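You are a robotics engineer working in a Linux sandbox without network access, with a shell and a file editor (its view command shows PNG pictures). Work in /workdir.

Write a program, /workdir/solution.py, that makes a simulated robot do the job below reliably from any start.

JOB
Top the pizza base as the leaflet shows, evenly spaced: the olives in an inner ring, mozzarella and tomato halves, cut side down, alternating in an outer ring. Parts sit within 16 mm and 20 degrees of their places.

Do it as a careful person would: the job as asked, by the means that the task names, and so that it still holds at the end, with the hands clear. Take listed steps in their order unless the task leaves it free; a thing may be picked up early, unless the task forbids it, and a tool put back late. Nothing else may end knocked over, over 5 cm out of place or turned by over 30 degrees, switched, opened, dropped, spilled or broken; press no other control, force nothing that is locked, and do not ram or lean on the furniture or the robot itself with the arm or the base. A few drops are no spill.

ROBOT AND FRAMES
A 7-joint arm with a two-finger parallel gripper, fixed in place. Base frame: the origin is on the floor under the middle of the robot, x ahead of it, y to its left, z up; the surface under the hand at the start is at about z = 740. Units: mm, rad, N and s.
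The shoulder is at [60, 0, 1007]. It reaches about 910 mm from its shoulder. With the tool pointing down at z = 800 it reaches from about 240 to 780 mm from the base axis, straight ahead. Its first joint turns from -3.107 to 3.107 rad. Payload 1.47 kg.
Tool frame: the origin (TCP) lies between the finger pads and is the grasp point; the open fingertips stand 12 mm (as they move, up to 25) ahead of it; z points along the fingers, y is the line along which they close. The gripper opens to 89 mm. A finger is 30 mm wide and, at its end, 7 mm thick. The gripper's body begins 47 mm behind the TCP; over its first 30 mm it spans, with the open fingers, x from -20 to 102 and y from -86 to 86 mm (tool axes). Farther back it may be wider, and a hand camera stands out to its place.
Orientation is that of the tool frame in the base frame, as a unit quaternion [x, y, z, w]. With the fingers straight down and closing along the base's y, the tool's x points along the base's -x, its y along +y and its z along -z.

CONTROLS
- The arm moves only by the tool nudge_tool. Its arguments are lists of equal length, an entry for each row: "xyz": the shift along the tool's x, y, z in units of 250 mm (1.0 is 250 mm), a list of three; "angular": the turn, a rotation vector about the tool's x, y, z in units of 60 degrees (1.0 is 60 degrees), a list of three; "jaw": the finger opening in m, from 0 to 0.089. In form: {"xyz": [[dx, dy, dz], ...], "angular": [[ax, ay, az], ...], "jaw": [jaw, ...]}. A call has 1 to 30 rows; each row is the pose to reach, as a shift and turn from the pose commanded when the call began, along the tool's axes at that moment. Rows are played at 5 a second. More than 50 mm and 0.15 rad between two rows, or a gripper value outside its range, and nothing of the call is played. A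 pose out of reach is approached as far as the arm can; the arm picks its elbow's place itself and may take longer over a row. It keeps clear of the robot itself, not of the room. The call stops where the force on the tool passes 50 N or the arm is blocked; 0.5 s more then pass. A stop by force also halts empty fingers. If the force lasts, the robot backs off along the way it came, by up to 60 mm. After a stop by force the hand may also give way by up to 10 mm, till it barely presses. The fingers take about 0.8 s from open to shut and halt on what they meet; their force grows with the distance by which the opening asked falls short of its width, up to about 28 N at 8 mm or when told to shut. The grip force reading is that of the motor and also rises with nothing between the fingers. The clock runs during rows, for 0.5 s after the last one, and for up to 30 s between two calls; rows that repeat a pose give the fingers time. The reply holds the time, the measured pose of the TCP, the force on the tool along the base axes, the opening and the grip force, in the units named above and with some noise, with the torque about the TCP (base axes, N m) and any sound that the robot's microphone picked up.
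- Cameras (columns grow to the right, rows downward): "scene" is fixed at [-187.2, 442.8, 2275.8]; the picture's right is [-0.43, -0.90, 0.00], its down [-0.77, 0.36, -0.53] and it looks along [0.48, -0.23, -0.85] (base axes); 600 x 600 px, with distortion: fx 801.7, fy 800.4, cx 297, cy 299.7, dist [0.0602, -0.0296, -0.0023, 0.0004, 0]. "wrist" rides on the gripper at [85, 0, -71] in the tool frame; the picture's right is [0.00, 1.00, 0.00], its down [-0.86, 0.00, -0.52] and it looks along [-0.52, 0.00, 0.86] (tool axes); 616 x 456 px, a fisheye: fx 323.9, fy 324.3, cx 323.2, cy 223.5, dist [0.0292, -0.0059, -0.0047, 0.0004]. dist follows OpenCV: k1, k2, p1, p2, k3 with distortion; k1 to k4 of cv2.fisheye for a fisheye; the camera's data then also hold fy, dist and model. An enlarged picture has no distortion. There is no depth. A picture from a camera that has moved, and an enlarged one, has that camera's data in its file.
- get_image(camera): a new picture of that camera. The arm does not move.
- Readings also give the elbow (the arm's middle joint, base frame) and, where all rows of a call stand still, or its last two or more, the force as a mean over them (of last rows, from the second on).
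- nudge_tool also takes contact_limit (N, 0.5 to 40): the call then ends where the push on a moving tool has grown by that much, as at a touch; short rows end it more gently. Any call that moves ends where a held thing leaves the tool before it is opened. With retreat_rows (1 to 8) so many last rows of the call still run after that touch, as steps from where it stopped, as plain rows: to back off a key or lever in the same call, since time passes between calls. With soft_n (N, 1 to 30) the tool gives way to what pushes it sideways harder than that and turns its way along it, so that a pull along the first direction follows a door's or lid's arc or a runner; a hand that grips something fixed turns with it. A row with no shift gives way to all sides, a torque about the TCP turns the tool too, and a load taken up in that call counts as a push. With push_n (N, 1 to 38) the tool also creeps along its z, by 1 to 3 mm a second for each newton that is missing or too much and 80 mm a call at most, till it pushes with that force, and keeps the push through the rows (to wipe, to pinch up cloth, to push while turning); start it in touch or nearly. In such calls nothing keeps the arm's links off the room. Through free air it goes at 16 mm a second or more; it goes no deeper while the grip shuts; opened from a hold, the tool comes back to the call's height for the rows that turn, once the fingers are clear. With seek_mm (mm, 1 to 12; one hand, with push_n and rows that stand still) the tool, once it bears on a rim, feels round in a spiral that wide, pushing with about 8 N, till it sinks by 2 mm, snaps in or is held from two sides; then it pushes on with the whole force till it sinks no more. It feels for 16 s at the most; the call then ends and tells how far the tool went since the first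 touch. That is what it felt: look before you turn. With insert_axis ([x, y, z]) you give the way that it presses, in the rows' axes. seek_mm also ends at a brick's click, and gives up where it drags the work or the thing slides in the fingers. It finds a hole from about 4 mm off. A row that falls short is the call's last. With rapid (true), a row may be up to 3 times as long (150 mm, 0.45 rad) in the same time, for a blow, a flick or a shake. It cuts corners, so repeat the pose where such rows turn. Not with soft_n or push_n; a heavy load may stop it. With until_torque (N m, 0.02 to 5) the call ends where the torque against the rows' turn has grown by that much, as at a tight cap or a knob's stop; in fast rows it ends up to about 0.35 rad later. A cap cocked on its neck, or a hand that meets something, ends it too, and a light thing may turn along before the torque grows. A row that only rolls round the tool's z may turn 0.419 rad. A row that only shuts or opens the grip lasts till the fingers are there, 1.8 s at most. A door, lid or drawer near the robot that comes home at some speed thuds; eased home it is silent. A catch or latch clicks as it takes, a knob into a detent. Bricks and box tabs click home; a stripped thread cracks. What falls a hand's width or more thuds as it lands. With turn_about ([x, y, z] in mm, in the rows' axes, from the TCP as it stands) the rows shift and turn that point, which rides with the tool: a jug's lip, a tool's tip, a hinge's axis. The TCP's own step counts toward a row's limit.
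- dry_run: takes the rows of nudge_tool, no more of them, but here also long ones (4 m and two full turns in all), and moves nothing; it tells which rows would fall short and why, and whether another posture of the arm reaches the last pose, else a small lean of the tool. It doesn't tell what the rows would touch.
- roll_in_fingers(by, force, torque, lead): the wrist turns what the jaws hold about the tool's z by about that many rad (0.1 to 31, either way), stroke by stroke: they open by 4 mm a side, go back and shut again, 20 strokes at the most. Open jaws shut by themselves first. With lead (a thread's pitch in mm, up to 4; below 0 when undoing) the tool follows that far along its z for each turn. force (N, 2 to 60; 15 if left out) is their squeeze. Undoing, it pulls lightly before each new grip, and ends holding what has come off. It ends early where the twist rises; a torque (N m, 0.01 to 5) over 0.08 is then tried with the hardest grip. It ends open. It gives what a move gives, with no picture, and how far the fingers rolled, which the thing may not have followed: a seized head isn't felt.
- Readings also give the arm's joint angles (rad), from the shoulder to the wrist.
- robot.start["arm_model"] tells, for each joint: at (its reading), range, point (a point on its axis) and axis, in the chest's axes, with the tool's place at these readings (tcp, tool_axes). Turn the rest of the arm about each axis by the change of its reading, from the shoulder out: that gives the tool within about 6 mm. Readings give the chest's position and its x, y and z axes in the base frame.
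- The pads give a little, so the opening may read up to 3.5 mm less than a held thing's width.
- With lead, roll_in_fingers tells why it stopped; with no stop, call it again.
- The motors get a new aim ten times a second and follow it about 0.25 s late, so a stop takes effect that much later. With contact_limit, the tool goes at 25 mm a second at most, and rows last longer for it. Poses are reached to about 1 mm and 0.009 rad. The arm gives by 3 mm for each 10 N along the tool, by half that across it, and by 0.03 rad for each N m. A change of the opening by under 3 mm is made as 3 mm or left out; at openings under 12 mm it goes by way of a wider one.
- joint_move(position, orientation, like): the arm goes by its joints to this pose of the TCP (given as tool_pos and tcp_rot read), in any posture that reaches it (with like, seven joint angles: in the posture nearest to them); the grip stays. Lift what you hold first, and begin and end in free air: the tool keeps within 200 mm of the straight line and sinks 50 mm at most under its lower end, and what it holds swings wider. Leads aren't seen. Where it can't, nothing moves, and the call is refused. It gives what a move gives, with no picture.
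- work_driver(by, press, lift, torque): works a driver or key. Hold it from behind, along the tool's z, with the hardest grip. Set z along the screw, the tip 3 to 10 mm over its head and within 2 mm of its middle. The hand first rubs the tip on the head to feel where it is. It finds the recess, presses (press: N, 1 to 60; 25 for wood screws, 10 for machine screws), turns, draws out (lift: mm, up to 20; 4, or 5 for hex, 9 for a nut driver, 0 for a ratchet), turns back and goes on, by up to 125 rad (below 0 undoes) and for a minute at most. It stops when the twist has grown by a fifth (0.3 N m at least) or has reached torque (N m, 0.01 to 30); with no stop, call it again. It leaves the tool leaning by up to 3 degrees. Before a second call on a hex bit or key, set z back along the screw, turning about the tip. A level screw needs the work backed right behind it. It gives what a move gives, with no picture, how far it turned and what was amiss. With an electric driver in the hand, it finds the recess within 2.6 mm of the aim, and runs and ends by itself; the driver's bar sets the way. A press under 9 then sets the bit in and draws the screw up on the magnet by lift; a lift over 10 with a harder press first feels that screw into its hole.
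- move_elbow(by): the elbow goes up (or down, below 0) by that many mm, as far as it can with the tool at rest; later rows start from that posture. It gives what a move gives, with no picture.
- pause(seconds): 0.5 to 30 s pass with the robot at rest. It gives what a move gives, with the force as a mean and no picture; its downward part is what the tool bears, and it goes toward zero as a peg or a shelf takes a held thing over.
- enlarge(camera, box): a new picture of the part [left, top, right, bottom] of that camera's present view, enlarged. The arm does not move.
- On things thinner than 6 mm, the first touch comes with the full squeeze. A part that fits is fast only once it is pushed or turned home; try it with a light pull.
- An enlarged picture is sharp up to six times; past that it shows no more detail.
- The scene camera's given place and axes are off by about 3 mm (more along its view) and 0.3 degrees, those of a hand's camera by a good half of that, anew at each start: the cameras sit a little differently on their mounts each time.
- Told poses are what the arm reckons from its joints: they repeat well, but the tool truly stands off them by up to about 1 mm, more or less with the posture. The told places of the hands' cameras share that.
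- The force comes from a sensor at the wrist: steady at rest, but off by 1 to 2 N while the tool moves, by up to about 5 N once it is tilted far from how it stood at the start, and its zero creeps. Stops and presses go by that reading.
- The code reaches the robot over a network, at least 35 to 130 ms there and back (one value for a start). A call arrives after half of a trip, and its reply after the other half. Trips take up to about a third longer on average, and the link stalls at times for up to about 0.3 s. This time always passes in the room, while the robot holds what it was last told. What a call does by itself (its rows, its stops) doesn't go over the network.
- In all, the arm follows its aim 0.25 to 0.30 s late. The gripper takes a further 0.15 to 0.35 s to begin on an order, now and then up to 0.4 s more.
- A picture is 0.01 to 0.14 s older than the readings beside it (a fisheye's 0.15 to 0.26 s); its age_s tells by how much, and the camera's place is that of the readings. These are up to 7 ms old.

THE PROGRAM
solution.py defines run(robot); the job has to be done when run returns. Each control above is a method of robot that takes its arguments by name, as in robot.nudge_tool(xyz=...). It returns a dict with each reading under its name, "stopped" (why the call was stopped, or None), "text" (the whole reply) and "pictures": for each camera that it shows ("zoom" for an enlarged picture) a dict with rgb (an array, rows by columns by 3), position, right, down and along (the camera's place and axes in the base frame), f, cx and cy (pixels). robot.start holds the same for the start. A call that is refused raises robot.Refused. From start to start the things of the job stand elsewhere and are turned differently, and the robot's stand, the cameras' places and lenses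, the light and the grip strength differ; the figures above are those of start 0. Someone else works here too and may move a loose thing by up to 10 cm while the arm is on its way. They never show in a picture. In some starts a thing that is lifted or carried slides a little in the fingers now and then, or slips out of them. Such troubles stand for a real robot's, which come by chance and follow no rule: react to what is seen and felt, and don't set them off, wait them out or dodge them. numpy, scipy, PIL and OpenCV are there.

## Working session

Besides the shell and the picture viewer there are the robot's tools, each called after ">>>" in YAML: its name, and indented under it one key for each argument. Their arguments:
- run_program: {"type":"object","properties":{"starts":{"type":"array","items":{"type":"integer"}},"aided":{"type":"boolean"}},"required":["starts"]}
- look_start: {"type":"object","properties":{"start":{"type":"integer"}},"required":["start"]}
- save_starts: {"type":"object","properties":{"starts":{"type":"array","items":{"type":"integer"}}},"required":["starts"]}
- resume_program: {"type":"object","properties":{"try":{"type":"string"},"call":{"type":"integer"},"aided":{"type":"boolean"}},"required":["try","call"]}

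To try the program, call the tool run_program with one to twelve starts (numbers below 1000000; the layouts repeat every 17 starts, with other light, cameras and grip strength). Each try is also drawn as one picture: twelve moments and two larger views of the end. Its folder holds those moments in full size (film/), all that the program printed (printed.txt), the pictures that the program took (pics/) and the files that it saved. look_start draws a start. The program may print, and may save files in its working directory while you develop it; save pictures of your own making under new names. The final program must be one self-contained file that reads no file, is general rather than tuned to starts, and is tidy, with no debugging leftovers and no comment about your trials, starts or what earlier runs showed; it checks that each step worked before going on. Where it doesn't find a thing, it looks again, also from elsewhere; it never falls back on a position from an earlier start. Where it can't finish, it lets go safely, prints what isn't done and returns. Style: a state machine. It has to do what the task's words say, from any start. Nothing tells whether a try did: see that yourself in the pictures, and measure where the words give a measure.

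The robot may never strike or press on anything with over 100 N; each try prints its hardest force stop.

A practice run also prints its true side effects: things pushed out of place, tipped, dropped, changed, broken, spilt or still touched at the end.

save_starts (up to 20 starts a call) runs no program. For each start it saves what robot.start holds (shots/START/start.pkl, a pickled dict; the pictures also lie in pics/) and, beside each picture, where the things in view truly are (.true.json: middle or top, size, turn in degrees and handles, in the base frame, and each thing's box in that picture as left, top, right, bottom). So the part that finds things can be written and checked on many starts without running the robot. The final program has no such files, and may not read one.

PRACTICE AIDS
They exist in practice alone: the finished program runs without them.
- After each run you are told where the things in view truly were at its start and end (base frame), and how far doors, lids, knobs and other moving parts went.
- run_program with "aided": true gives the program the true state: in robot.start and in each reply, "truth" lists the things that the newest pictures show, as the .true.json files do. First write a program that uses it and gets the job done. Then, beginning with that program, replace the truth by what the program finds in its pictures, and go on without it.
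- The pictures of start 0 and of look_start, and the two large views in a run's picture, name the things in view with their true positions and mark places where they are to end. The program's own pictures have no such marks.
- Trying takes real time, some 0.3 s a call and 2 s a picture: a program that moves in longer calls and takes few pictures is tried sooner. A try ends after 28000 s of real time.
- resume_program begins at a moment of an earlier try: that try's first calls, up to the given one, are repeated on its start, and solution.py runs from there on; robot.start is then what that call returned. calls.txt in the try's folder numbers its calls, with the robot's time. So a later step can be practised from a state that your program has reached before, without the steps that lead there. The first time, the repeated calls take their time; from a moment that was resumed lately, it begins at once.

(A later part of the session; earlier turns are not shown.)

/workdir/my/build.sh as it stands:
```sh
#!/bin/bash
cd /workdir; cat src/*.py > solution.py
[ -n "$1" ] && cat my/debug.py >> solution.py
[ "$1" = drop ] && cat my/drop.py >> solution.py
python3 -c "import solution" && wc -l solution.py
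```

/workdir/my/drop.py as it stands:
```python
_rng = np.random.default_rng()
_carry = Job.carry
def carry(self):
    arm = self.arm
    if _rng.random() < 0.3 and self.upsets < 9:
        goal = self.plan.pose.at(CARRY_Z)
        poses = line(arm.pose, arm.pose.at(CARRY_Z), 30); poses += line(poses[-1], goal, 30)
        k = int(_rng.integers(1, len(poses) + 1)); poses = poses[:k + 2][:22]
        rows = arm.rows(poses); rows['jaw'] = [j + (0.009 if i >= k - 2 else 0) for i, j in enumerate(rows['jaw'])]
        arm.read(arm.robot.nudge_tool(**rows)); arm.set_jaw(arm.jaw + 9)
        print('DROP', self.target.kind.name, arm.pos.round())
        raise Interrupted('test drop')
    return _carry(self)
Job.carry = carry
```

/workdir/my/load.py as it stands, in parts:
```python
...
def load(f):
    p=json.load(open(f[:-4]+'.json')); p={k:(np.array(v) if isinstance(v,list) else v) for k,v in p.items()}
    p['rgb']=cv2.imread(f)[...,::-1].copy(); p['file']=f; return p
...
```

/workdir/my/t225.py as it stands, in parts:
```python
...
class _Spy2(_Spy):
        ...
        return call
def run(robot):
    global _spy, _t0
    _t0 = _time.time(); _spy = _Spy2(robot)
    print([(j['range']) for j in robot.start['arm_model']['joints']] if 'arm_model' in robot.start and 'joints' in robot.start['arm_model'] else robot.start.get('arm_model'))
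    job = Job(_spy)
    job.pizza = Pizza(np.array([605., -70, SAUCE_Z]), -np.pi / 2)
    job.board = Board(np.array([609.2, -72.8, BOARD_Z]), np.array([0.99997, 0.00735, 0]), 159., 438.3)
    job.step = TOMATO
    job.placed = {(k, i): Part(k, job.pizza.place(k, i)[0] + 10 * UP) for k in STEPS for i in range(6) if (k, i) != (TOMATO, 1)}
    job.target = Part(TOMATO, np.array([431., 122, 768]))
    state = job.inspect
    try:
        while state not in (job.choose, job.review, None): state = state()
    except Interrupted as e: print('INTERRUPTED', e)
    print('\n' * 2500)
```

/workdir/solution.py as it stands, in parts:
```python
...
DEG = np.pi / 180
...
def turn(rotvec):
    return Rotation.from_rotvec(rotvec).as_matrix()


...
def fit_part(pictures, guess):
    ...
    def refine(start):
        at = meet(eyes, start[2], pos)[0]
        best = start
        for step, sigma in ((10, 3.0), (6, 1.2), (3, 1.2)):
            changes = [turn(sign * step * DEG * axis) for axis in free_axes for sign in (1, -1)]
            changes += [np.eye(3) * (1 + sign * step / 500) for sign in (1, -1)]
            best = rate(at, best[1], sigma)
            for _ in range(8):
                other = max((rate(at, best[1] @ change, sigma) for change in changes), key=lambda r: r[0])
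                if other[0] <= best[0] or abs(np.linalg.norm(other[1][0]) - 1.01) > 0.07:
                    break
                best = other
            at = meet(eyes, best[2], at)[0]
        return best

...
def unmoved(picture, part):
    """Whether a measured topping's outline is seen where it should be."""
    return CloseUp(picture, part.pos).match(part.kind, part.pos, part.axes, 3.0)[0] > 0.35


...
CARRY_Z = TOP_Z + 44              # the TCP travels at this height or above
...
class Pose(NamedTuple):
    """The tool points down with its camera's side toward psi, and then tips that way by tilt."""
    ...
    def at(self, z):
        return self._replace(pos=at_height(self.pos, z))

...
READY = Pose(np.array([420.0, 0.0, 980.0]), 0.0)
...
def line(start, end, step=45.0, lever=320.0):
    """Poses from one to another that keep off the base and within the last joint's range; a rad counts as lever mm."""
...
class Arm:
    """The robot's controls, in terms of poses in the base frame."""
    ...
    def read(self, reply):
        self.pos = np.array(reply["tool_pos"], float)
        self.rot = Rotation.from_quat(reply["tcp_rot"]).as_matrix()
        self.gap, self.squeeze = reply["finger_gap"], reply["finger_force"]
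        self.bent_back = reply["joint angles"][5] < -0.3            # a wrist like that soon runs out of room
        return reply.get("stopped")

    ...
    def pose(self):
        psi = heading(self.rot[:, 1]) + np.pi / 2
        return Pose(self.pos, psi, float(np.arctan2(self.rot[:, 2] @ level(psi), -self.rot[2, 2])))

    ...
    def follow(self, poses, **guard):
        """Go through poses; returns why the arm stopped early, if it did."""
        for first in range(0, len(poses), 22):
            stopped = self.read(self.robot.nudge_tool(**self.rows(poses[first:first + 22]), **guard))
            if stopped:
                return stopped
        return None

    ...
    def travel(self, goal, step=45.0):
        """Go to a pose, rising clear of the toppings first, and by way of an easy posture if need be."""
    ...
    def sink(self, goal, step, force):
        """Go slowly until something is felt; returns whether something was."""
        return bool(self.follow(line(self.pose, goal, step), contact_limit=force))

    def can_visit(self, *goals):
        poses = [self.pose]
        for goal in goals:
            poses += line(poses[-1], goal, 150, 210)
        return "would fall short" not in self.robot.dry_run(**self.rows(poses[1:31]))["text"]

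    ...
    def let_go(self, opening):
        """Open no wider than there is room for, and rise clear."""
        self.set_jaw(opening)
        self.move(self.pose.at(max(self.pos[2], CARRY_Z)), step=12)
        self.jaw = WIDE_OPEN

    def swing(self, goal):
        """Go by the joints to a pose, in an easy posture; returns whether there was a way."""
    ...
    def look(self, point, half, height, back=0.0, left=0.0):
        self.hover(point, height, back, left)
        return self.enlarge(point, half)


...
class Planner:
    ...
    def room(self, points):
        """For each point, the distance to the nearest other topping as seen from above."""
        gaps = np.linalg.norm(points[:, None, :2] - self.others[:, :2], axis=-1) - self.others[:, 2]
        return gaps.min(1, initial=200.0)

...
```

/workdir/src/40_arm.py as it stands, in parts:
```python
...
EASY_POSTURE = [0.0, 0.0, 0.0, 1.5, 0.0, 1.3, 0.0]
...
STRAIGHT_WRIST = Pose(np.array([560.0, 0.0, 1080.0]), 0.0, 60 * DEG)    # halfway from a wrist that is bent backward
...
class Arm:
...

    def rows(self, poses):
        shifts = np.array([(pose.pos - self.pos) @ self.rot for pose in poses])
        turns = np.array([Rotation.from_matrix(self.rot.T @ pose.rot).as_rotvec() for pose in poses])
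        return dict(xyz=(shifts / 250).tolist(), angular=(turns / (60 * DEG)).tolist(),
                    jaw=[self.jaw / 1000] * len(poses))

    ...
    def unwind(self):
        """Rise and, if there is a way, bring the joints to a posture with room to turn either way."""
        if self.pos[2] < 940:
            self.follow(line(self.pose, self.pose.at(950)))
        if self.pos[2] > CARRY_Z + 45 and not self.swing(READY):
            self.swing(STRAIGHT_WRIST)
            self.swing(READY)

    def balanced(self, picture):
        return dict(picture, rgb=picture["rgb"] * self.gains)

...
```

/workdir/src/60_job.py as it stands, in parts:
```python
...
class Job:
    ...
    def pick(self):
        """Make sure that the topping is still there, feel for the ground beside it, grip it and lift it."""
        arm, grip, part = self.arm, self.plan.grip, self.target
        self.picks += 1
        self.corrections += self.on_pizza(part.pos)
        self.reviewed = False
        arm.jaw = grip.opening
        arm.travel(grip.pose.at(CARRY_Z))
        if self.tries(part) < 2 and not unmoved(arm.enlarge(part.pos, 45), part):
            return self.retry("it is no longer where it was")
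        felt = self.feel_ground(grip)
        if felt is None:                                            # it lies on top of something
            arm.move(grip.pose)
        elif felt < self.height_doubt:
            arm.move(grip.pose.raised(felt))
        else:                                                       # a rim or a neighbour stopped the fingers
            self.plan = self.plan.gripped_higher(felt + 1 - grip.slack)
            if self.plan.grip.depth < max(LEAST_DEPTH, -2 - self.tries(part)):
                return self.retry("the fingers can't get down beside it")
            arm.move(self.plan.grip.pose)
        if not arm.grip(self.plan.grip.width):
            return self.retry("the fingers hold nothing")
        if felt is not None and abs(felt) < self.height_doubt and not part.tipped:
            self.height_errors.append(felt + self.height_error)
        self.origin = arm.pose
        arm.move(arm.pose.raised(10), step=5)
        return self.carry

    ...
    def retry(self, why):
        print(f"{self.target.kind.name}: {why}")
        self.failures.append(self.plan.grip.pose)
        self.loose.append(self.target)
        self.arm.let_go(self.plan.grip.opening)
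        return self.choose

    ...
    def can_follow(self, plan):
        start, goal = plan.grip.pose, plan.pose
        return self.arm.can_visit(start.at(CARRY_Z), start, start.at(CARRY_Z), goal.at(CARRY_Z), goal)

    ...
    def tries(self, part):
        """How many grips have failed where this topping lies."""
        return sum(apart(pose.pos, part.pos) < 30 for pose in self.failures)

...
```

```bash
cd /workdir; sed -n 568,596p runs/032_start225/calls.txt | cut -c1-220; grep -v '^$' runs/033_start225/printed.txt | cut -c1-260 | head -40; cat src/10_model.py
```

```text
568 845.8 s nudge_tool
569 845.9 s enlarge
570 847.9 s nudge_tool
571 847.9 s enlarge
572 852.2 s nudge_tool
573 852.3 s enlarge
574 854.0 s nudge_tool
575 854.0 s enlarge
576 856.0 s nudge_tool
577 856.1 s enlarge
578 856.7 s dry_run
579 856.7 s dry_run
580 860.8 s nudge_tool
581 860.8 s enlarge
582 865.9 s nudge_tool
583 866.6 s nudge_tool
584 869.2 s nudge_tool
585 870.3 s nudge_tool
586 871.9 s nudge_tool
587 873.3 s nudge_tool
588 878.3 s nudge_tool
589 881.5 s nudge_tool
590 882.5 s nudge_tool
591 883.7 s nudge_tool
592 885.0 s nudge_tool
593 886.2 s nudge_tool
594 888.9 s nudge_tool
595 892.9 s nudge_tool
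596 896.1 s nudge_tool
{'at': [-0.5777, 0.01972, -0.05184, 1.86593, 0.00052, 1.2528, 2.51066], 'range': [[-3.05433, 3.05433], [-2.02458, 2.05949], [-3.05433, 3.05433], [-0.05236, 3.15905], [-3.05433, 3.05433], [-1.65806, 3.10669], [-3.05433, 3.05433]], 'point': [[60.0, 0.0, 0.0], [6
         pause 0 [557.9, -23.2, 832.0] q [0.761, 0.213, -0.754, 2.454, 0.178, 0.161, 0.134] elbow [156.9, 43.0, 1285.0]
[inspect] #2 t=849 real=2 tomato half [431. 122. 768.]
         nudge_tool 16 [446.3, 72.2, 832.7] q [0.26, 0.047, -0.243, 2.419, 0.524, 0.848, -2.215] elbow [125.9, 4.8, 1297.0]
         nudge_tool 4 [572.7, 75.7, 831.9] q [0.253, 0.422, -0.272, 1.915, 0.574, 1.014, -2.204] elbow [223.9, 28.0, 1254.0]
         nudge_tool 7 [340.2, 11.7, 831.7] q [0.152, -0.288, -0.346, 2.758, 0.333, 0.855, -2.264] elbow [27.0, -22.9, 1301.9]
    fit tomato half [431.7 123.  756.6] sc 0.77 lean 36 yaw -1 foot 740.7 
[pick] #10 t=857 real=12 
    plan 12.9 grip 12.5 psi 1 tilt 39 w 26.2 m 5 slack 2.2 held [-3.8 -0.  18.2] stretch 195 -> [365.   5. 740.] psi 90 tilt 2 z 768.5
         nudge_tool 15 [423.8, 122.6, 832.2] q [2.532, -0.264, -1.766, 2.854, 1.117, -0.75, -0.527] elbow [160.1, -7.0, 1287.1]
      #13 t=866.6 rows 22 lim 3.0 z=779.5 F=[-0.2, 0.3, 0.3] jaw 36.2 gap 36.0 sq 0.1 
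         nudge_tool 22 [423.6, 123.7, 779.5] q [2.805, -0.62, -2.128, 2.826, 0.887, -1.063, -0.468] elbow [256.9, -22.1, 1228.9]
      #14 t=870.4 rows 22 lim 1.5 z=768.7 F=[-0.2, 0.2, 0.3] jaw 36.2 gap 36.0 sq 0.1 stopped in row 16: the force on the tool changed by as much as was asked; the commanded pose now lies on the r
         nudge_tool 22 [423.3, 123.4, 768.7] q [2.833, -0.679, -2.176, 2.815, 0.845, -1.108, -0.459] elbow [270.1, -22.0, 1216.2]
         nudge_tool 2 [423.7, 122.4, 771.1] q [2.817, -0.672, -2.169, 2.824, 0.834, -1.108, -0.452] elbow [268.9, -24.0, 1218.0]
      #16 t=873.0 rows 3 lim None z=771.1 F=[-0.5, -0.4, -0.3] jaw 23.0 gap 25.6 sq 5.4 
         nudge_tool 3 [423.7, 122.3, 771.1] q [2.817, -0.67, -2.169, 2.824, 0.834, -1.108, -0.452] elbow [267.9, -24.2, 1218.1]
         nudge_tool 4 [423.0, 122.3, 780.9] q [2.793, -0.613, -2.117, 2.829, 0.89, -1.059, -0.471] elbow [255.1, -23.0, 1231.0]
    errs [] sq 5.1 q [2.793, -0.613, -2.117, 2.829, 0.89, -1.059, -0.471]
[carry] #17 t=874 real=27 
         nudge_tool 22 [394.1, 64.8, 832.3] q [1.81, -0.85, -1.379, 2.539, 1.998, -0.754, -2.705] elbow [161.2, -195.1, 1207.9]
         nudge_tool 19 [375.5, 31.4, 831.6] q [2.032, -1.662, -1.3, 2.47, 1.705, -1.649, -3.061] elbow [235.9, -240.2, 994.1]
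    MOVE the arm fell short of its goal goal [365.   8. 832.] 90 2 at [376.  31. 832.] 73 9 q [2.032, -1.662, -1.3, 2.47, 1.705, -1.649, -3.061] | time_s: 882.4 | tool_pos: [375.5, 31.4, 831.6] | tcp_rot: [0.799, 0.596, 0.068, -0.045] | ft_force: [0.6, -0.1, 0
         nudge_tool 3 [374.1, 33.1, 900.5] q [2.059, -1.51, -1.14, 2.388, 1.915, -1.656, -3.06] elbow [238.9, -235.1, 1047.0]
    REFUSED joint_move it found no way there; nothing moved q [2.059, -1.51, -1.14, 2.388, 1.915, -1.656, -3.06] pos [374.1, 33.1, 900.5]
         nudge_tool 3 [387.7, 22.2, 924.4] q [1.988, -1.199, -1.196, 2.279, 2.059, -1.485, -2.822] elbow [212.2, -223.0, 1130.9]
    REFUSED joint_move it found no way there; nothing moved q [1.988, -1.199, -1.196, 2.279, 2.059, -1.485, -2.822] pos [387.7, 22.2, 924.4]
         nudge_tool 3 [402.5, 13.1, 948.4] q [1.991, -1.018, -1.255, 2.143, 2.168, -1.454, -2.587] elbow [204.1, -198.9, 1175.0]
    REFUSED joint_move it found no way there; nothing moved q [1.991, -1.018, -1.255, 2.143, 2.168, -1.454, -2.587] pos [402.5, 13.1, 948.4]
         nudge_tool 3 [415.1, 3.5, 971.7] q [2.009, -0.859, -1.347, 1.993, 2.292, -1.442, -2.372] elbow [196.9, -171.9, 1206.9]
INTERRUPTED the arm found no way to an easy posture
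"""Top a pizza base as its leaflet shows: olives, then mozzarella, then tomato halves.

Lengths are in mm and angles in rad, in the robot's base frame unless said otherwise.
"""
from dataclasses import dataclass, field, replace
from functools import partial
from itertools import product
from typing import NamedTuple

import cv2
import numpy as np
from scipy import ndimage
from scipy.spatial.transform import Rotation

DEG = np.pi / 180
UP = np.array([0.0, 0.0, 1.0])
COUNTER_Z = 740.0
BOARD_Z = COUNTER_Z + 14
SAUCE_Z = COUNTER_Z + 25
FOOD_Z = COUNTER_Z + 28           # about where the middle of a topping lies
TOP_Z = COUNTER_Z + 48            # nothing on the board is higher


def unit(v):
    return v / np.linalg.norm(v, axis=-1, keepdims=True)


def wrap(angle):
    return (angle + np.pi) % (2 * np.pi) - np.pi


def level(angle):
    """Horizontal unit vector(s) with this heading."""
    return np.stack([np.cos(angle), np.sin(angle), np.zeros_like(angle)], -1)


def heading(v):
    return float(np.arctan2(v[1], v[0]))


def turn(rotvec):
    return Rotation.from_rotvec(rotvec).as_matrix()


def apart(a, b):
    """Distance as seen from above."""
    return float(np.hypot(a[0] - b[0], a[1] - b[1]))


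def at_height(pos, z):
    return np.array([pos[0], pos[1], z])


# ---------------------------------------------------------------- the recipe

OVAL_AXIS = 18 * DEG              # from the outward side of an oval topping to its shorter axis


@dataclass(eq=False)
class Kind:
    """One sort of topping. Its body is a profile of (z, radius) turned about its own z."""
    name: str
    profile: tuple
    ring: float                   # radius of its ring on the leaflet
    phase: float                  # angle of its first place, from the leaflet's right
    radius: float                 # half its width, on average
    waist: float                  # z at which it is best gripped
    tilts: tuple                  # angles of its z from upright that are worth trying, in degrees
    fallback: float = 0.0         # a lean at which it rests, for when it can't be righted in one move
    face: tuple = None            # (z, radius) of a visible flat: the cut or the pit hole
    oval: float = 0.0             # by this share it is longer along its ring than across
    lies: bool = False            # its axis is level when it sits right
    points: np.ndarray = field(init=False)

    def __post_init__(self):
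        angles = np.arange(32) * np.pi / 16
        around = level(angles) * (1 - self.oval * np.cos(2 * (angles - OVAL_AXIS)))[:, None]
        self.points = np.vstack([around * r + UP * z for z, r in self.profile])

    def lean(self, axis):
        """How far it is tipped from sitting right when its z points along axis."""
        rise = np.clip(axis[2], -1, 1)
        return abs(np.arcsin(rise)) if self.lies else np.arccos(rise)

    def resembles(self, other):
        """From a single view, the two round kinds can be mixed up."""
        return self.lies == other.lies


OLIVE = Kind("olive", ((-12.5, 3.6), (-8.7, 7.1), (-2.6, 9.5), (4.2, 9.5), (9.8, 7.7), (12.5, 5.4)),
             ring=42.0, phase=0.0, radius=11.0, waist=0.5, tilts=(0, 60, 90, 120, 180), face=(12.5, 3.3), lies=True)
MOZZARELLA = Kind("mozzarella ball", ((-11, 8.6), (-8.5, 12.2), (-5, 13.9), (-2, 14.4), (1, 14.2), (4, 13.1),
                                      (7, 10.9), (9.5, 7.3), (11, 3)),
                  ring=88.0, phase=30 * DEG, radius=14.2, waist=-1.5, tilts=tuple(range(0, 151, 30)),
                  fallback=180 * DEG, oval=0.028)
TOMATO = Kind("tomato half", ((-10, 13.45), (-5, 13.65), (-1, 13.15), (2.5, 11.85), (5.5, 10.1), (8, 7.35),
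                              (9.5, 4.1), (10, 2.1)),
              ring=88.0, phase=0.0, radius=13.1, waist=-3.5, tilts=tuple(range(0, 181, 20)),
              fallback=135 * DEG, face=(-10, 13.45))
STEPS = (OLIVE, MOZZARELLA, TOMATO)
PER_RING = 6
CLOSE_FIT = (9.0, 12 * DEG)       # a topping this near its place and heading is left alone
LOOSE_FIT = (12.5, 16 * DEG)      # this near will do where correcting has not helped

SAUCE_RADIUS = 114.5
PAN_RADIUS = 150.0
# The sauce's wavy rim shows how the base is turned: (waves per turn, amplitude, phase in degrees).
SAUCE_WAVES = ((3, 0.47, -122), (5, 0.64, 0), (7, 0.32, -43), (8, 0.27, -98), (10, 0.15, -148),
               (12, 0.15, -22), (13, 0.4, 116), (17, 0.16, 2), (18, 0.16, -65))


@dataclass(eq=False)
class Part:
    """A topping that has been seen; axes is None until it has been looked at closely."""
    kind: Kind
    pos: np.ndarray
    score: float = 1.0
    axes: np.ndarray = None

    @property
    def body(self):
        return self.pos + self.kind.points @ self.axes.T

    @property
    def waist(self):
        return self.pos + self.kind.waist * self.axes[:, 2]

    @property
    def foot(self):
        return self.body[:, 2].min()

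    @property
    def lean(self):
        return self.kind.lean(self.axes[:, 2])

    @property
    def yaw(self):
        """Heading of the side that faces outward on the leaflet."""
        return heading(self.axes[:, 2 if self.kind.lies else 0])

    @property
    def tipped(self):
        return self.lean > DEG

    def matches(self, other, within):
        """Whether two sightings may be of one topping."""
        return self.kind.resembles(other.kind) and apart(self.pos, other.pos) < within
```

```bash
cd /workdir; python3 - <<'E'
s=open('my/t225.py').read()
i=s.index('def run(robot):')
s=s[:i]+'''def run(robot):
    global _spy, _t0
    _t0 = _time.time(); _spy = _Spy2(robot)
    arm = Arm(_spy); arm.jaw = 23.0
    print('bent', arm.bent_back, 'holding', arm.holding)
    try:
        arm.travel(Pose(np.array([365., 8, CARRY_Z]), 90 * DEG, 2 * DEG), step=15)
    except Interrupted as e: print('INTERRUPTED', e)
    print('holding', arm.holding, arm.gap, arm.squeeze)
    arm.sink(Pose(np.array([365., 8, 777.5]), 90 * DEG, 2 * DEG), 3.0, 3.0)
    arm.sink(Pose(np.array([365., 8, 761.5]), 90 * DEG, 2 * DEG), 0.8, 1.5)
    arm.let_go(31.2)
    arm.look(np.array([365., 5, 750]), 40, 155, 30, 120)
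    print('\\n' * 2500)
'''
open('my/t225b.py','w').write(s)
E
my/build.sh dbg; cat my/t225b.py >> solution.py; python3 -c "import solution"
```

```text
1391 solution.py
```

>>> resume_program:
  try: "032_start225"
  call: 587

```text
start 225: the program crashed; ended at 886 s after 15 calls; force stops 0; side effects: topping tomato2 is still touched; picture: runs/036_start225/film.png
truly, at the start (base frame, mm): pizza base middle [605.0, -70.0, 764.0], turned -90.0 degrees; black olive middle [577.0, -289.0, 767.0], turned -90.0 degrees; black olive middle [573.0, -348.0, 767.0], turned -23.0 degrees; black olive middle [577.0, -409.0, 767.0], turned 44.0 degrees; black olive middle [633.0, -291.0, 767.0], turned 111.0 degrees; black olive middle [637.0, -352.0, 767.0], turned 178.0 degrees; black olive middle [634.0, -409.0, 767.0], turned -115.0 degrees; mozzarella ball middle [655.0, 270.0, 769.0], turned -90.0 degrees; mozzarella ball middle [651.0, 212.0, 769.0], turned -23.0 degrees; mozzarella ball middle [655.0, 151.0, 769.0], turned 44.0 degrees; mozzarella ball middle [711.0, 269.0, 769.0], turned 111.0 degrees; mozzarella ball middle [715.0, 208.0, 769.0], turned 178.0 degrees; mozzarella ball middle [711.0, 151.0, 769.0], turned -115.0 degrees; cherry tomato half middle [431.0, 262.0, 756.0], turned -166.0 degrees; cherry tomato half middle [475.0, 196.0, 768.0], turned -90.0 degrees; cherry tomato half middle [430.0, 121.0, 756.0], turned -49.0 degrees
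truly, at the end (base frame, mm): pizza base middle [605.0, -70.0, 764.0], turned -90.0 degrees; black olive middle [607.0, -112.0, 774.0], turned -90.0 degrees; black olive middle [607.0, -31.0, 774.0], turned 90.0 degrees; black olive middle [644.0, -51.0, 774.0], turned 30.0 degrees; black olive middle [569.0, -51.0, 774.0], turned 150.0 degrees; black olive middle [571.0, -93.0, 774.0], turned -150.0 degrees; black olive middle [642.0, -93.0, 774.0], turned -30.0 degrees; mozzarella ball middle [651.0, 5.0, 776.0], turned -114.0 degrees; mozzarella ball middle [650.0, -146.0, 776.0], turned -63.0 degrees; mozzarella ball middle [695.0, -72.0, 776.0], turned 8.0 degrees; mozzarella ball middle [563.0, -148.0, 776.0], turned 57.0 degrees; mozzarella ball middle [562.0, 6.0, 776.0], turned 124.0 degrees; mozzarella ball middle [518.0, -72.0, 776.0], turned -174.0 degrees; cherry tomato half middle [605.0, -159.0, 775.0], turned -72.0 degrees; cherry tomato half middle [529.0, -115.0, 775.0], turned -141.0 degrees; cherry tomato half middle [370.0, 31.0, 871.0], turned 33.0 degrees
; nothing moved q [2.059, -1.503, -1.155, 2.388, 1.911, -1.653, -3.058] pos [374.0, 31.6, 896.6]
         nudge_tool 8 [373.0, 32.2, 894.3] q [2.059, -1.506, -1.161, 2.393, 1.908, -1.651, -3.063] elbow [239.0, -234.0, 1047.0]
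    MOVE the arm fell short of its goal goal [365.   8. 832.] 90 2 at [373.  32. 894.] 74 8 q [2.059, -1.506, -1.161, 2.393, 1.908, -1.651, -3.063] | time_s: 885.1 | tool_pos: [373.0, 32.2, 894.3] | tcp_rot: [0.799, 0.597, 0.059, -0.042] | ft_force: [0.3, 0.2, 0.3] | wrist_torque: [-0.04, 0.07, 0.0] | finger_gap: 25.6 | finger_force: 5.4 | joint angles: [2.059, -1.506, -1.161, 2.393, 1.908, -1.651, -3.063] | elbow: [239.0, -234.0, 1047.0] | out of reach, approached as far as the arm can: row 1 (row 1: joint 6, 7 at its end (1 is at the shoulder); short by 8.0 mm
INTERRUPTED the arm fell short of its goal
holding True 25.6 5.4
      #8 t=886.3 rows 22 lim 3.0 z=887.6 F=[0.4, -0.2, 0.4] jaw 23.0 gap 25.6 sq 5.4 
         nudge_tool 22 [370.8, 32.2, 887.6] q [2.059, -1.503, -1.18, 2.407, 1.895, -1.646, -3.061] elbow [239.9, -233.9, 1046.9]
    REFUSED nudge_tool row 1 steps farther than a row can; nothing moved q [2.059, -1.503, -1.18, 2.407, 1.895, -1.646, -3.061] pos [370.8, 32.2, 887.6]
Traceback (most recent call last):
  File "solution.py", line 1422, in run
    arm.sink(Pose(np.array([365., 8, 777.5]), 90 * DEG, 2 * DEG), 3.0, 3.0)
    ~~~~~~~~^^^^^^^^^^^^^^^^^^^^^^^^^^^^^^^^^^^^^^^^^^^^^^^^^^^^^^^^^^^^^^^
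  File "solution.py", line 748, in sink
    return bool(self.follow(line(self.pose, goal, step), contact_limit=force))
                ~~~~~~~~~~~^^^^^^^^^^^^^^^^^^^^^^^^^^^^^^^^^^^^^^^^^^^^^^^^^^
  File "solution.py", line 718, in follow
    stopped = self.read(self.robot.nudge_tool(**self.rows(poses[first:first + 22]), **guard))
                        ~~~~~~~~~~~~~~~~~~~~~^^^^^^^^^^^^^^^^^^^^^^^^^^^^^^^^^^^^^^^^^^^^^^^
  File "solution.py", line 1405, in call
    try: r = f(**kw)
             ~^^^^^^
  File "solution.py", line 1350, in call
    r = f(**kw); s.n += 1
Refused: row 1 steps farther than a row can; nothing moved
```

```bash
cd /workdir; grep -v '^$' runs/036_start225/printed.txt | cut -c1-260 | head -24;  sed -n 589,625p runs/032_start225/calls.txt | cut -c1-220 | tr '\n' ';'; python3 - <<'E'
import pickle
s=pickle.load(open('/workdir/shots/0/start.pkl','rb'))
print(s['arm_model'])
E
```

```text
         pause 0 [423.2, 123.6, 780.6] q [2.772, -0.642, -2.089, 2.82, 0.906, -1.079, -0.501] elbow [260.0, -28.9, 1225.9]
bent True holding True
         nudge_tool 4 [423.4, 122.4, 950.3] q [1.937, -0.604, -0.997, 2.599, 1.726, -1.011, -1.312] elbow [152.0, -118.0, 1264.2]
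    REFUSED joint_move it found no way there; nothing moved q [1.937, -0.604, -0.997, 2.599, 1.726, -1.011, -1.312] pos [423.4, 122.4, 950.3]
    REFUSED joint_move it found no way there; nothing moved q [1.937, -0.604, -0.997, 2.599, 1.726, -1.011, -1.312] pos [423.4, 122.4, 950.3]
    REFUSED joint_move it found no way there; nothing moved q [1.937, -0.604, -0.997, 2.599, 1.726, -1.011, -1.312] pos [423.4, 122.4, 950.3]
         nudge_tool 22 [387.6, 52.1, 878.6] q [1.899, -1.222, -1.241, 2.442, 1.963, -1.23, -2.847] elbow [194.0, -238.8, 1123.0]
         nudge_tool 15 [375.4, 30.7, 853.6] q [2.047, -1.599, -1.253, 2.438, 1.784, -1.651, -3.063] elbow [239.1, -237.9, 1015.2]
    MOVE the arm fell short of its goal goal [365.   8. 832.] 90 2 at [375.  31. 854.] 74 8 q [2.047, -1.599, -1.253, 2.438, 1.784, -1.651, -3.063] | time_s: 883.2 | tool_pos: [375.4, 30.7, 853.6] | tcp_rot: [0.798, 0.598, 0.06, -0.043] | ft_force: [-0.1, 0.2,
         nudge_tool 3 [374.0, 31.6, 896.6] q [2.059, -1.503, -1.155, 2.388, 1.911, -1.653, -3.058] elbow [239.0, -234.0, 1047.8]
    REFUSED joint_move it found no way there; nothing moved q [2.059, -1.503, -1.155, 2.388, 1.911, -1.653, -3.058] pos [374.0, 31.6, 896.6]
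    REFUSED joint_move it found no way there; nothing moved q [2.059, -1.503, -1.155, 2.388, 1.911, -1.653, -3.058] pos [374.0, 31.6, 896.6]
    REFUSED joint_move it found no way there; nothing moved q [2.059, -1.503, -1.155, 2.388, 1.911, -1.653, -3.058] pos [374.0, 31.6, 896.6]
         nudge_tool 8 [373.0, 32.2, 894.3] q [2.059, -1.506, -1.161, 2.393, 1.908, -1.651, -3.063] elbow [239.0, -234.0, 1047.0]
    MOVE the arm fell short of its goal goal [365.   8. 832.] 90 2 at [373.  32. 894.] 74 8 q [2.059, -1.506, -1.161, 2.393, 1.908, -1.651, -3.063] | time_s: 885.1 | tool_pos: [373.0, 32.2, 894.3] | tcp_rot: [0.799, 0.597, 0.059, -0.042] | ft_force: [0.3, 0.2,
INTERRUPTED the arm fell short of its goal
holding True 25.6 5.4
      #8 t=886.3 rows 22 lim 3.0 z=887.6 F=[0.4, -0.2, 0.4] jaw 23.0 gap 25.6 sq 5.4 
         nudge_tool 22 [370.8, 32.2, 887.6] q [2.059, -1.503, -1.18, 2.407, 1.895, -1.646, -3.061] elbow [239.9, -233.9, 1046.9]
    REFUSED nudge_tool row 1 steps farther than a row can; nothing moved q [2.059, -1.503, -1.18, 2.407, 1.895, -1.646, -3.061] pos [370.8, 32.2, 887.6]
Traceback (most recent call last):
589 881.5 s nudge_tool;590 882.5 s nudge_tool;591 883.7 s nudge_tool;592 885.0 s nudge_tool;593 886.2 s nudge_tool;594 888.9 s nudge_tool;595 892.9 s nudge_tool;596 896.1 s nudge_tool;597 897.7 s nudge_tool;598 899.7 s nudge_tool;599 901.7 s nudge_tool;600 905.0 s joint_move;601 906.4 s nudge_tool;602 906.4 s get_image;603 907.8 s nudge_tool;604 907.9 s get_image;605 910.3 s nudge_tool;606 910.4 s enlarge;607 913.3 s nudge_tool;608 913.4 s enlarge;609 916.6 s nudge_tool;610 916.6 s enlarge;611 919.7 s nudge_tool;612 919.7 s enlarge;613 923.0 s nudge_tool;614 923.0 s enlarge;615 926.7 s nudge_tool;616 926.7 s enlarge;617 929.6 s nudge_tool;618 929.6 s enlarge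;619 934.5 s nudge_tool;620 934.5 s enlarge;621 938.0 s nudge_tool;622 938.0 s enlarge;623 943.0 s nudge_tool;624 943.0 s enlarge;625 944.7 s nudge_tool;{'at': [1.62804, -0.78522, -1.27636, 1.94377, -0.74543, 1.5043, -2.61852], 'range': [[-3.05433, 3.05433], [-2.02458, 2.05949], [-3.05433, 3.05433], [-0.05236, 3.15905], [-3.05433, 3.05433], [-1.65806, 3.10669], [-3.05433, 3.05433]], 'point': [[60.0, 0.0, 0.0], [60.0, 0.0, 0.0], [71.8, -206.8, 207.2], [121.4, -193.2, 218.0], [446.9, -65.8, 252.0], [446.9, -65.8, 252.0], [512.7, -27.9, 155.0]], 'axis': [[0.0, 0.0, 1.0], [-0.9984, -0.0572, 0.0], [0.0404, -0.7058, 0.7073], [-0.3285, 0.6591, 0.6765], [0.864, 0.499, -0.0667], [-0.5002, 0.8659, -0.0004], [0.0001, -0.0005, -1.0]], 'slides': [False, False, False, False, False, False, False], 'tcp': [512.7, -27.9, 5.2], 'tool_axes': [[-1.0, -0.0008, -0.0001], [-0.0008, 1.0, -0.0005], [0.0001, -0.0005, -1.0]]}
```

```bash
cd /workdir; cat src/*.py > /tmp/v3.py; diff my/final_v2.py /tmp/v3.py; grep -c . runs/032_start225/printed.txt; head -40 runs/032_start225/printed.txt | cut -c1-200 | uniq -c
```

```text
662a663,666
> READY = Pose(np.array([420.0, 0.0, 980.0]), 0.0)
> STRAIGHT_WRIST = Pose(np.array([560.0, 0.0, 1080.0]), 0.0, 60 * DEG)    # halfway from a wrist that is bent backward
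> 
> 
692a697
>         self.bent_back = reply["joint angles"][5] < -0.3            # a wrist like that soon runs out of room
731a737,738
>         if self.bent_back:
>             self.unwind()
767a775,783
>     def swing(self, goal):
>         """Go by the joints to a pose, in an easy posture; returns whether there was a way."""
>         try:
>             self.read(self.robot.joint_move(position=goal.pos.tolist(), like=EASY_POSTURE,
>                                             orientation=Rotation.from_matrix(goal.rot).as_quat().tolist()))
>         except self.robot.Refused:
>             return False
>         return True
> 
769c785
<         """Rise, and bring the joints to a posture with room to turn either way."""
---
>         """Rise and, if there is a way, bring the joints to a posture with room to turn either way."""
772,780c788,790
<         ready = Pose(np.array([420.0, 0.0, 980.0]), 0.0)
<         for _ in range(3):
<             try:
<                 self.read(self.robot.joint_move(position=ready.pos.tolist(), like=EASY_POSTURE,
<                                                 orientation=Rotation.from_matrix(ready.rot).as_quat().tolist()))
<                 return
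<             except self.robot.Refused:                              # there may be a way from a little farther on
<                 self.follow(line(self.pose, ready)[:3])
<         raise Interrupted("the arm found no way to an easy posture")
---
>         if self.pos[2] > CARRY_Z + 45 and not self.swing(READY):
>             self.swing(STRAIGHT_WRIST)
>             self.swing(READY)
1037a1048,1049
>                 if isinstance(trouble, FellShort) and state in (self.pick, self.carry):
>                     self.failures.append(self.plan.grip.pose)
27
     26 carry: the arm found no way to an easy posture
      1 Not done: 1 x tomato half not in place.
```

```bash
cd /workdir; python3 - <<'E'
s=open('my/t225.py').read()
i=s.index('def run(robot):')
s=s[:i]+'''def run(robot):
    global _spy, _t0
    _t0 = _time.time(); _spy = _Spy2(robot)
    arm = Arm(_spy); arm.jaw = 36.0
    start = arm.pose.at(771); goal = Pose(np.array([365., 8, 768.5]), 90 * DEG, 2 * DEG)
    print('can', arm.can_visit(start, start.at(CARRY_Z), goal.at(CARRY_Z), goal))
    arm.follow(line(arm.pose, arm.pose.at(950)))
    def q(goal):
        return dict(position=goal.pos.tolist(), orientation=Rotation.from_matrix(goal.rot).as_quat().tolist())
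    poses = line(arm.pose, READY)
    for i in range(0, len(poses), 2):
        arm.follow(poses[i:i + 2])
        if arm.swing(READY): print('swung after', i); break
    start_ = start
    print('can', arm.can_visit(start.at(CARRY_Z), start, start.at(CARRY_Z), goal.at(CARRY_Z), goal))
    arm.travel(start.at(CARRY_Z))
    print('can', arm.can_visit(start, start.at(CARRY_Z), goal.at(CARRY_Z), goal))
    arm.travel(goal.at(CARRY_Z), 15)
    print('\\n' * 2500)
'''
open('my/t225c.py','w').write(s)
E
my/build.sh dbg; cat my/t225c.py >> solution.py; python3 -c "import solution"
```

```text
1391 solution.py
```

>>> resume_program:
  try: "032_start225"
  call: 581

```text
start 225: the program ran to its end; ended at 881 s after 11 calls; force stops 0; side effects: none; picture: runs/037_start225/film.png
truly, at the start (base frame, mm): pizza base middle [605.0, -70.0, 764.0], turned -90.0 degrees; black olive middle [577.0, -289.0, 767.0], turned -90.0 degrees; black olive middle [573.0, -348.0, 767.0], turned -23.0 degrees; black olive middle [577.0, -409.0, 767.0], turned 44.0 degrees; black olive middle [633.0, -291.0, 767.0], turned 111.0 degrees; black olive middle [637.0, -352.0, 767.0], turned 178.0 degrees; black olive middle [634.0, -409.0, 767.0], turned -115.0 degrees; mozzarella ball middle [655.0, 270.0, 769.0], turned -90.0 degrees; mozzarella ball middle [651.0, 212.0, 769.0], turned -23.0 degrees; mozzarella ball middle [655.0, 151.0, 769.0], turned 44.0 degrees; mozzarella ball middle [711.0, 269.0, 769.0], turned 111.0 degrees; mozzarella ball middle [715.0, 208.0, 769.0], turned 178.0 degrees; mozzarella ball middle [711.0, 151.0, 769.0], turned -115.0 degrees; cherry tomato half middle [431.0, 262.0, 756.0], turned -166.0 degrees; cherry tomato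 half middle [475.0, 196.0, 768.0], turned -90.0 degrees; cherry tomato half middle [430.0, 121.0, 756.0], turned -49.0 degrees
truly, at the end (base frame, mm): pizza base middle [605.0, -70.0, 764.0], turned -90.0 degrees; black olive middle [607.0, -112.0, 774.0], turned -90.0 degrees; black olive middle [607.0, -31.0, 774.0], turned 90.0 degrees; black olive middle [644.0, -51.0, 774.0], turned 30.0 degrees; black olive middle [569.0, -51.0, 774.0], turned 150.0 degrees; black olive middle [571.0, -93.0, 774.0], turned -150.0 degrees; black olive middle [642.0, -93.0, 774.0], turned -30.0 degrees; mozzarella ball middle [651.0, 5.0, 776.0], turned -114.0 degrees; mozzarella ball middle [650.0, -146.0, 776.0], turned -63.0 degrees; mozzarella ball middle [695.0, -72.0, 776.0], turned 8.0 degrees; mozzarella ball middle [563.0, -148.0, 776.0], turned 57.0 degrees; mozzarella ball middle [562.0, 6.0, 776.0], turned 124.0 degrees; mozzarella ball middle [518.0, -72.0, 776.0], turned -174.0 degrees; cherry tomato half middle [605.0, -159.0, 775.0], turned -72.0 degrees; cherry tomato half middle [529.0, -115.0, 775.0], turned -141.0 degrees; cherry tomato half middle [431.0, 122.0, 756.0], turned -49.0 degrees
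```

```bash
cd /workdir; grep -v '^$' $(ls -d runs/*_start225 | tail -1)/printed.txt | cut -c1-260 | head -40
```

```text
         pause 0 [423.2, 122.2, 831.7] q [2.498, -0.347, -1.728, 2.843, 1.14, -0.82, -0.588] elbow [177.0, -23.0, 1279.9]
      dry would fall short: row 5, 6 (row 5: joint 6, 7 at its end (1 is at the shoulder); short by 24.0 mm and 0.314 rad; another posture of the arm reaches the last pose)
can False
         nudge_tool 3 [423.0, 121.8, 949.9] q [1.937, -0.611, -0.997, 2.606, 1.719, -1.014, -1.302] elbow [153.0, -119.0, 1263.2]
         nudge_tool 2 [421.6, 73.0, 962.2] q [1.951, -0.798, -1.105, 2.349, 2.007, -1.194, -1.792] elbow [175.0, -161.8, 1228.0]
         joint_move 0 [419.9, -0.3, 980.0] q [0.014, -0.379, -0.014, 2.377, -0.005, 1.143, 0.002] elbow [1.1, -1.9, 1299.2]
swung after 0
can True
         nudge_tool 6 [424.0, 122.8, 832.4] q [1.257, -0.305, -1.012, 2.775, -2.012, 0.396, 2.077] elbow [83.0, -72.0, 1294.8]
can True
         nudge_tool 22 [388.8, 53.5, 832.1] q [0.48, 0.124, -0.641, 2.391, -2.525, -0.602, 1.548] elbow [144.0, 8.0, 1293.0]
         nudge_tool 16 [364.5, 8.9, 831.4] q [0.548, 0.192, -0.625, 2.279, -2.918, -0.719, 1.33] elbow [158.9, 25.1, 1286.9]
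```

```bash
cd /workdir; python3 - <<'E'
p='src/40_arm.py'; s=open(p).read()
s=s.replace('''STRAIGHT_WRIST = Pose(np.array([560.0, 0.0, 1080.0]), 0.0, 60 * DEG)    # halfway from a wrist that is bent backward
''','')
s=s.replace('''        if self.bent_back:
            self.unwind()
''','''        if self.bent_back and not self.holding:
            self.unwind()
''')
s=s.replace('''        if self.pos[2] > CARRY_Z + 45 and not self.swing(READY):
            self.swing(STRAIGHT_WRIST)
            self.swing(READY)
''','''        for _ in range(8):
            if self.pos[2] > CARRY_Z + 45 and self.swing(READY):
                return
            self.follow(line(self.pose, READY)[:2])                 # there may be a way from a little farther on
''')
open(p,'w').write(s)
p='src/60_job.py'; s=open(p).read()
s=s.replace('''        if self.tries(part) < 2 and not unmoved(''','''        if not self.can_follow(self.plan):
            return self.retry("from this posture, the joints would run out of room")
        if self.tries(part) < 2 and not unmoved(''')
open(p,'w').write(s)
s=open('my/t225.py').read()
i=s.index('def run(robot):')
s=s[:i]+'''def run(robot):
    global _spy, _t0
    _t0 = _time.time(); _spy = _Spy2(robot)
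    arm = Arm(_spy); arm.jaw = 23.0
    arm.unwind()
    print('bent', arm.bent_back, arm.holding)
    if arm.bent_back:
        for goal in (Pose(np.array([500., 0, 980]), 0., 0.), Pose(np.array([560., 0, 1000]), 0., 30 * DEG), Pose(np.array([420., 120, 980]), 0., 30 * DEG)):
            arm.follow(line(arm.pose, goal))
            if arm.swing(READY): break
    print('\\n' * 2500)
'''
open('my/t225d.py','w').write(s)
E
my/build.sh dbg; cat my/t225d.py >> solution.py; python3 -c "import solution"
```

```text
1393 solution.py
```

>>> resume_program:
  try: "032_start225"
  call: 589

```text
start 225: the program ran to its end; ended at 896 s after 25 calls; force stops 0; side effects: topping tomato2 is still touched; picture: runs/038_start225/film.png
truly, at the start (base frame, mm): pizza base middle [605.0, -70.0, 764.0], turned -90.0 degrees; black olive middle [577.0, -289.0, 767.0], turned -90.0 degrees; black olive middle [573.0, -348.0, 767.0], turned -23.0 degrees; black olive middle [577.0, -409.0, 767.0], turned 44.0 degrees; black olive middle [633.0, -291.0, 767.0], turned 111.0 degrees; black olive middle [637.0, -352.0, 767.0], turned 178.0 degrees; black olive middle [634.0, -409.0, 767.0], turned -115.0 degrees; mozzarella ball middle [655.0, 270.0, 769.0], turned -90.0 degrees; mozzarella ball middle [651.0, 212.0, 769.0], turned -23.0 degrees; mozzarella ball middle [655.0, 151.0, 769.0], turned 44.0 degrees; mozzarella ball middle [711.0, 269.0, 769.0], turned 111.0 degrees; mozzarella ball middle [715.0, 208.0, 769.0], turned 178.0 degrees; mozzarella ball middle [711.0, 151.0, 769.0], turned -115.0 degrees; cherry tomato half middle [431.0, 262.0, 756.0], turned -166.0 degrees; cherry tomato half middle [475.0, 196.0, 768.0], turned -90.0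 degrees; cherry tomato half middle [430.0, 121.0, 756.0], turned -49.0 degrees
truly, at the end (base frame, mm): pizza base middle [605.0, -70.0, 764.0], turned -90.0 degrees; black olive middle [607.0, -112.0, 774.0], turned -90.0 degrees; black olive middle [607.0, -31.0, 774.0], turned 90.0 degrees; black olive middle [644.0, -51.0, 774.0], turned 30.0 degrees; black olive middle [569.0, -51.0, 774.0], turned 150.0 degrees; black olive middle [571.0, -93.0, 774.0], turned -150.0 degrees; black olive middle [642.0, -93.0, 774.0], turned -30.0 degrees; mozzarella ball middle [651.0, 5.0, 776.0], turned -114.0 degrees; mozzarella ball middle [650.0, -146.0, 776.0], turned -63.0 degrees; mozzarella ball middle [695.0, -72.0, 776.0], turned 8.0 degrees; mozzarella ball middle [563.0, -148.0, 776.0], turned 57.0 degrees; mozzarella ball middle [562.0, 6.0, 776.0], turned 124.0 degrees; mozzarella ball middle [518.0, -72.0, 776.0], turned -174.0 degrees; cherry tomato half middle [605.0, -159.0, 775.0], turned -72.0 degrees; cherry tomato half middle [529.0, -115.0, 775.0], turned -141.0 degrees; cherry tomato half middle [425.0, 121.0, 963.0], turned -44.0 degrees
```

```bash
cd /workdir; grep -v '^$' $(ls -d runs/*_start225 | tail -1)/printed.txt | cut -c1-200 | head -40
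```

```text
         pause 0 [375.1, 33.1, 831.8] q [2.042, -1.653, -1.302, 2.47, 1.707, -1.651, -3.058] elbow [237.9, -238.1, 997.1]
         nudge_tool 3 [374.3, 34.9, 891.1] q [2.072, -1.518, -1.168, 2.389, 1.895, -1.655, -3.063] elbow [241.9, -233.2, 1043.0]
    REFUSED joint_move it found no way there; nothing moved q [2.072, -1.518, -1.168, 2.389, 1.895, -1.655, -3.063] pos [374.3, 34.9, 891.1]
         nudge_tool 2 [383.4, 27.3, 909.0] q [2.019, -1.314, -1.19, 2.332, 1.986, -1.538, -2.89] elbow [224.9, -230.1, 1099.9]
    REFUSED joint_move it found no way there; nothing moved q [2.019, -1.314, -1.19, 2.332, 1.986, -1.538, -2.89] pos [383.4, 27.3, 909.0]
         nudge_tool 2 [392.5, 20.6, 926.0] q [2.005, -1.169, -1.216, 2.25, 2.065, -1.492, -2.723] elbow [215.0, -217.1, 1137.9]
    REFUSED joint_move it found no way there; nothing moved q [2.005, -1.169, -1.216, 2.25, 2.065, -1.492, -2.723] pos [392.5, 20.6, 926.0]
         nudge_tool 2 [401.8, 13.6, 944.9] q [1.995, -1.03, -1.257, 2.154, 2.157, -1.456, -2.578] elbow [205.1, -201.0, 1171.8]
    REFUSED joint_move it found no way there; nothing moved q [1.995, -1.03, -1.257, 2.154, 2.157, -1.456, -2.578] pos [401.8, 13.6, 944.9]
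         nudge_tool 2 [410.6, 6.5, 961.9] q [1.995, -0.895, -1.319, 2.049, 2.255, -1.431, -2.447] elbow [197.0, -179.9, 1200.0]
    REFUSED joint_move it found no way there; nothing moved q [1.995, -0.895, -1.319, 2.049, 2.255, -1.431, -2.447] pos [410.6, 6.5, 961.9]
         nudge_tool 2 [420.6, 0.7, 980.4] q [2.039, -0.84, -1.384, 1.927, 2.316, -1.471, -2.286] elbow [202.0, -165.0, 1210.0]
    REFUSED joint_move it found no way there; nothing moved q [2.039, -0.84, -1.384, 1.927, 2.316, -1.471, -2.286] pos [420.6, 0.7, 980.4]
         nudge_tool 1 [419.5, -0.4, 980.0] q [2.023, -0.841, -1.374, 1.937, 2.316, -1.464, -2.288] elbow [198.9, -167.9, 1210.1]
    REFUSED joint_move it found no way there; nothing moved q [2.023, -0.841, -1.374, 1.937, 2.316, -1.464, -2.288] pos [419.5, -0.4, 980.0]
         nudge_tool 1 [419.6, -0.3, 980.0] q [2.033, -0.84, -1.381, 1.932, 2.316, -1.471, -2.288] elbow [200.0, -166.0, 1209.9]
    REFUSED joint_move it found no way there; nothing moved q [2.033, -0.84, -1.381, 1.932, 2.316, -1.471, -2.288] pos [419.6, -0.3, 980.0]
         nudge_tool 1 [420.9, 0.4, 979.8] q [2.03, -0.84, -1.377, 1.934, 2.318, -1.463, -2.281] elbow [200.0, -167.0, 1209.9]
bent True True
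         nudge_tool 2 [499.0, 1.0, 979.0] q [2.346, -0.899, -1.632, 1.543, 2.248, -1.55, -2.429] elbow [259.0, -128.1, 1187.1]
    REFUSED joint_move it found no way there; nothing moved q [2.346, -0.899, -1.632, 1.543, 2.248, -1.55, -2.429] pos [499.0, 1.0, 979.0]
         nudge_tool 4 [559.7, -0.2, 1001.3] q [2.021, -0.7, -1.443, 1.892, 2.021, -1.037, -2.244] elbow [186.9, -143.1, 1235.2]
    REFUSED joint_move it found no way there; nothing moved q [2.021, -0.7, -1.443, 1.892, 2.021, -1.037, -2.244] pos [559.7, -0.2, 1001.3]
         nudge_tool 5 [419.8, 120.0, 979.7] q [1.824, -0.482, -0.958, 2.339, 2.131, -0.976, -1.731] elbow [128.9, -95.0, 1280.9]
    REFUSED joint_move it found no way there; nothing moved q [1.824, -0.482, -0.958, 2.339, 2.131, -0.976, -1.731] pos [419.8, 120.0, 979.7]
```

```bash
cd /workdir; python3 - <<'E'
p='src/40_arm.py'; s=open(p).read()
i=s.index('    def swing(self, goal):'); j=s.index('    def balanced(')
s=s[:i]+'''    def swing(self, pos=READY.pos, rot=READY.rot, like=EASY_POSTURE):
        """Go by the joints to a pose, in a posture like this one; returns whether there was a way."""
        try:
            self.read(self.robot.joint_move(position=pos.tolist(), like=like,
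                                            orientation=Rotation.from_matrix(rot).as_quat().tolist()))
        except self.robot.Refused:
            return False
        return True

    def straighten_wrist(self):
        """Turn the wrist's middle joint alone, until the hand is about in line with the forearm."""
        model, angles = self.robot.start["arm_model"], [*self.angles[:5], 0.2, self.angles[6]]
        pos, rot = np.array(model["tcp"]), np.transpose(model["tool_axes"])
        for angle, at, point, axis in reversed(list(zip(angles, model["at"], model["point"], model["axis"]))):
            spin = turn((angle - at) * np.array(axis))
            pos, rot = point + spin @ (pos - point), spin @ rot
        self.swing(pos + self.robot.start["chest position"], rot, angles)

    def unwind(self):
        """Rise, and bring the joints to a posture with room to turn either way."""
        if self.pos[2] < 940:
            self.follow(line(self.pose, self.pose.at(950)))
        if self.pos[2] < CARRY_Z + 45 or not self.swing():
            self.follow(line(self.pose, READY))
            if self.bent_back:
                self.straighten_wrist()
            self.swing()

'''+s[j:]
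s=s.replace('''        self.bent_back = reply["joint angles"][5] < -0.3            # a wrist like that soon runs out of room
''','''        self.angles = reply["joint angles"]
''')
s=s.replace('''    def rows(self, poses):''','''    @property
    def bent_back(self):
        """A wrist like this soon runs out of room."""
        return self.angles[5] < -0.3

    def rows(self, poses):''')
open(p,'w').write(s)
s=open('my/t225.py').read()
i=s.index('def run(robot):')
s=s[:i]+'''def run(robot):
    global _spy, _t0
    _t0 = _time.time(); _spy = _Spy2(robot)
    arm = Arm(_spy); arm.jaw = 23.0 if arm.holding else 36.0
    arm.unwind()
    print('bent', arm.bent_back, arm.holding)
    print('\\n' * 2500)
'''
open('my/t225d.py','w').write(s)
E
my/build.sh dbg; cat my/t225d.py >> solution.py; python3 -c "import solution"; python3 - <<'E'
import pickle,glob
for f in sorted(glob.glob('/workdir/shots/*/start.pkl'))[:60:6]:
    s=pickle.load(open(f,'rb')); print(f, s['chest position'], s['chest axes'][0], s['tool_pos'])
print(s.keys())
E
```

```text
1408 solution.py
/workdir/shots/0/start.pkl [-0.0, 0.2, 1007.0] [1.0, 0.0004, 0.0] [512.6, -27.6, 1012.1]
/workdir/shots/103/start.pkl [0.1, -0.0, 1006.9] [1.0, 0.0004, 0.0] [413.2, -105.9, 1072.8]
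/workdir/shots/109/start.pkl [0.0, -0.1, 1006.9] [1.0, 0.0004, 0.0] [460.3, 270.3, 1005.7]
/workdir/shots/114/start.pkl [0.1, 0.0, 1007.0] [1.0, 0.0004, 0.0] [411.6, -222.7, 1021.0]
/workdir/shots/12/start.pkl [-0.2, 0.0, 1007.1] [1.0, 0.0004, 0.0] [388.5, 166.0, 1014.9]
/workdir/shots/125/start.pkl [0.1, -0.2, 1007.0] [1.0, 0.0004, 0.0] [430.1, -171.3, 1004.5]
/workdir/shots/130/start.pkl [0.0, 0.0, 1007.0] [1.0, 0.0004, 0.0] [463.2, -171.2, 1009.9]
/workdir/shots/136/start.pkl [-0.2, 0.2, 1006.9] [1.0, 0.0004, 0.0] [449.5, -288.4, 1001.6]
/workdir/shots/16/start.pkl [-0.2, 0.0, 1007.1] [1.0, 0.0004, 0.0] [382.1, 84.2, 1091.4]
/workdir/shots/7/start.pkl [-0.1, -0.1, 1007.1] [1.0, 0.0004, 0.0] [384.7, 75.4, 1095.5]
dict_keys(['stopped', 'text', 'time_s', 'tool_pos', 'tcp_rot', 'ft_force', 'wrist_torque', 'finger_gap', 'finger_force', 'joint angles', 'elbow', 'chest position', 'chest axes', 'pictures', 'arm_model'])
```

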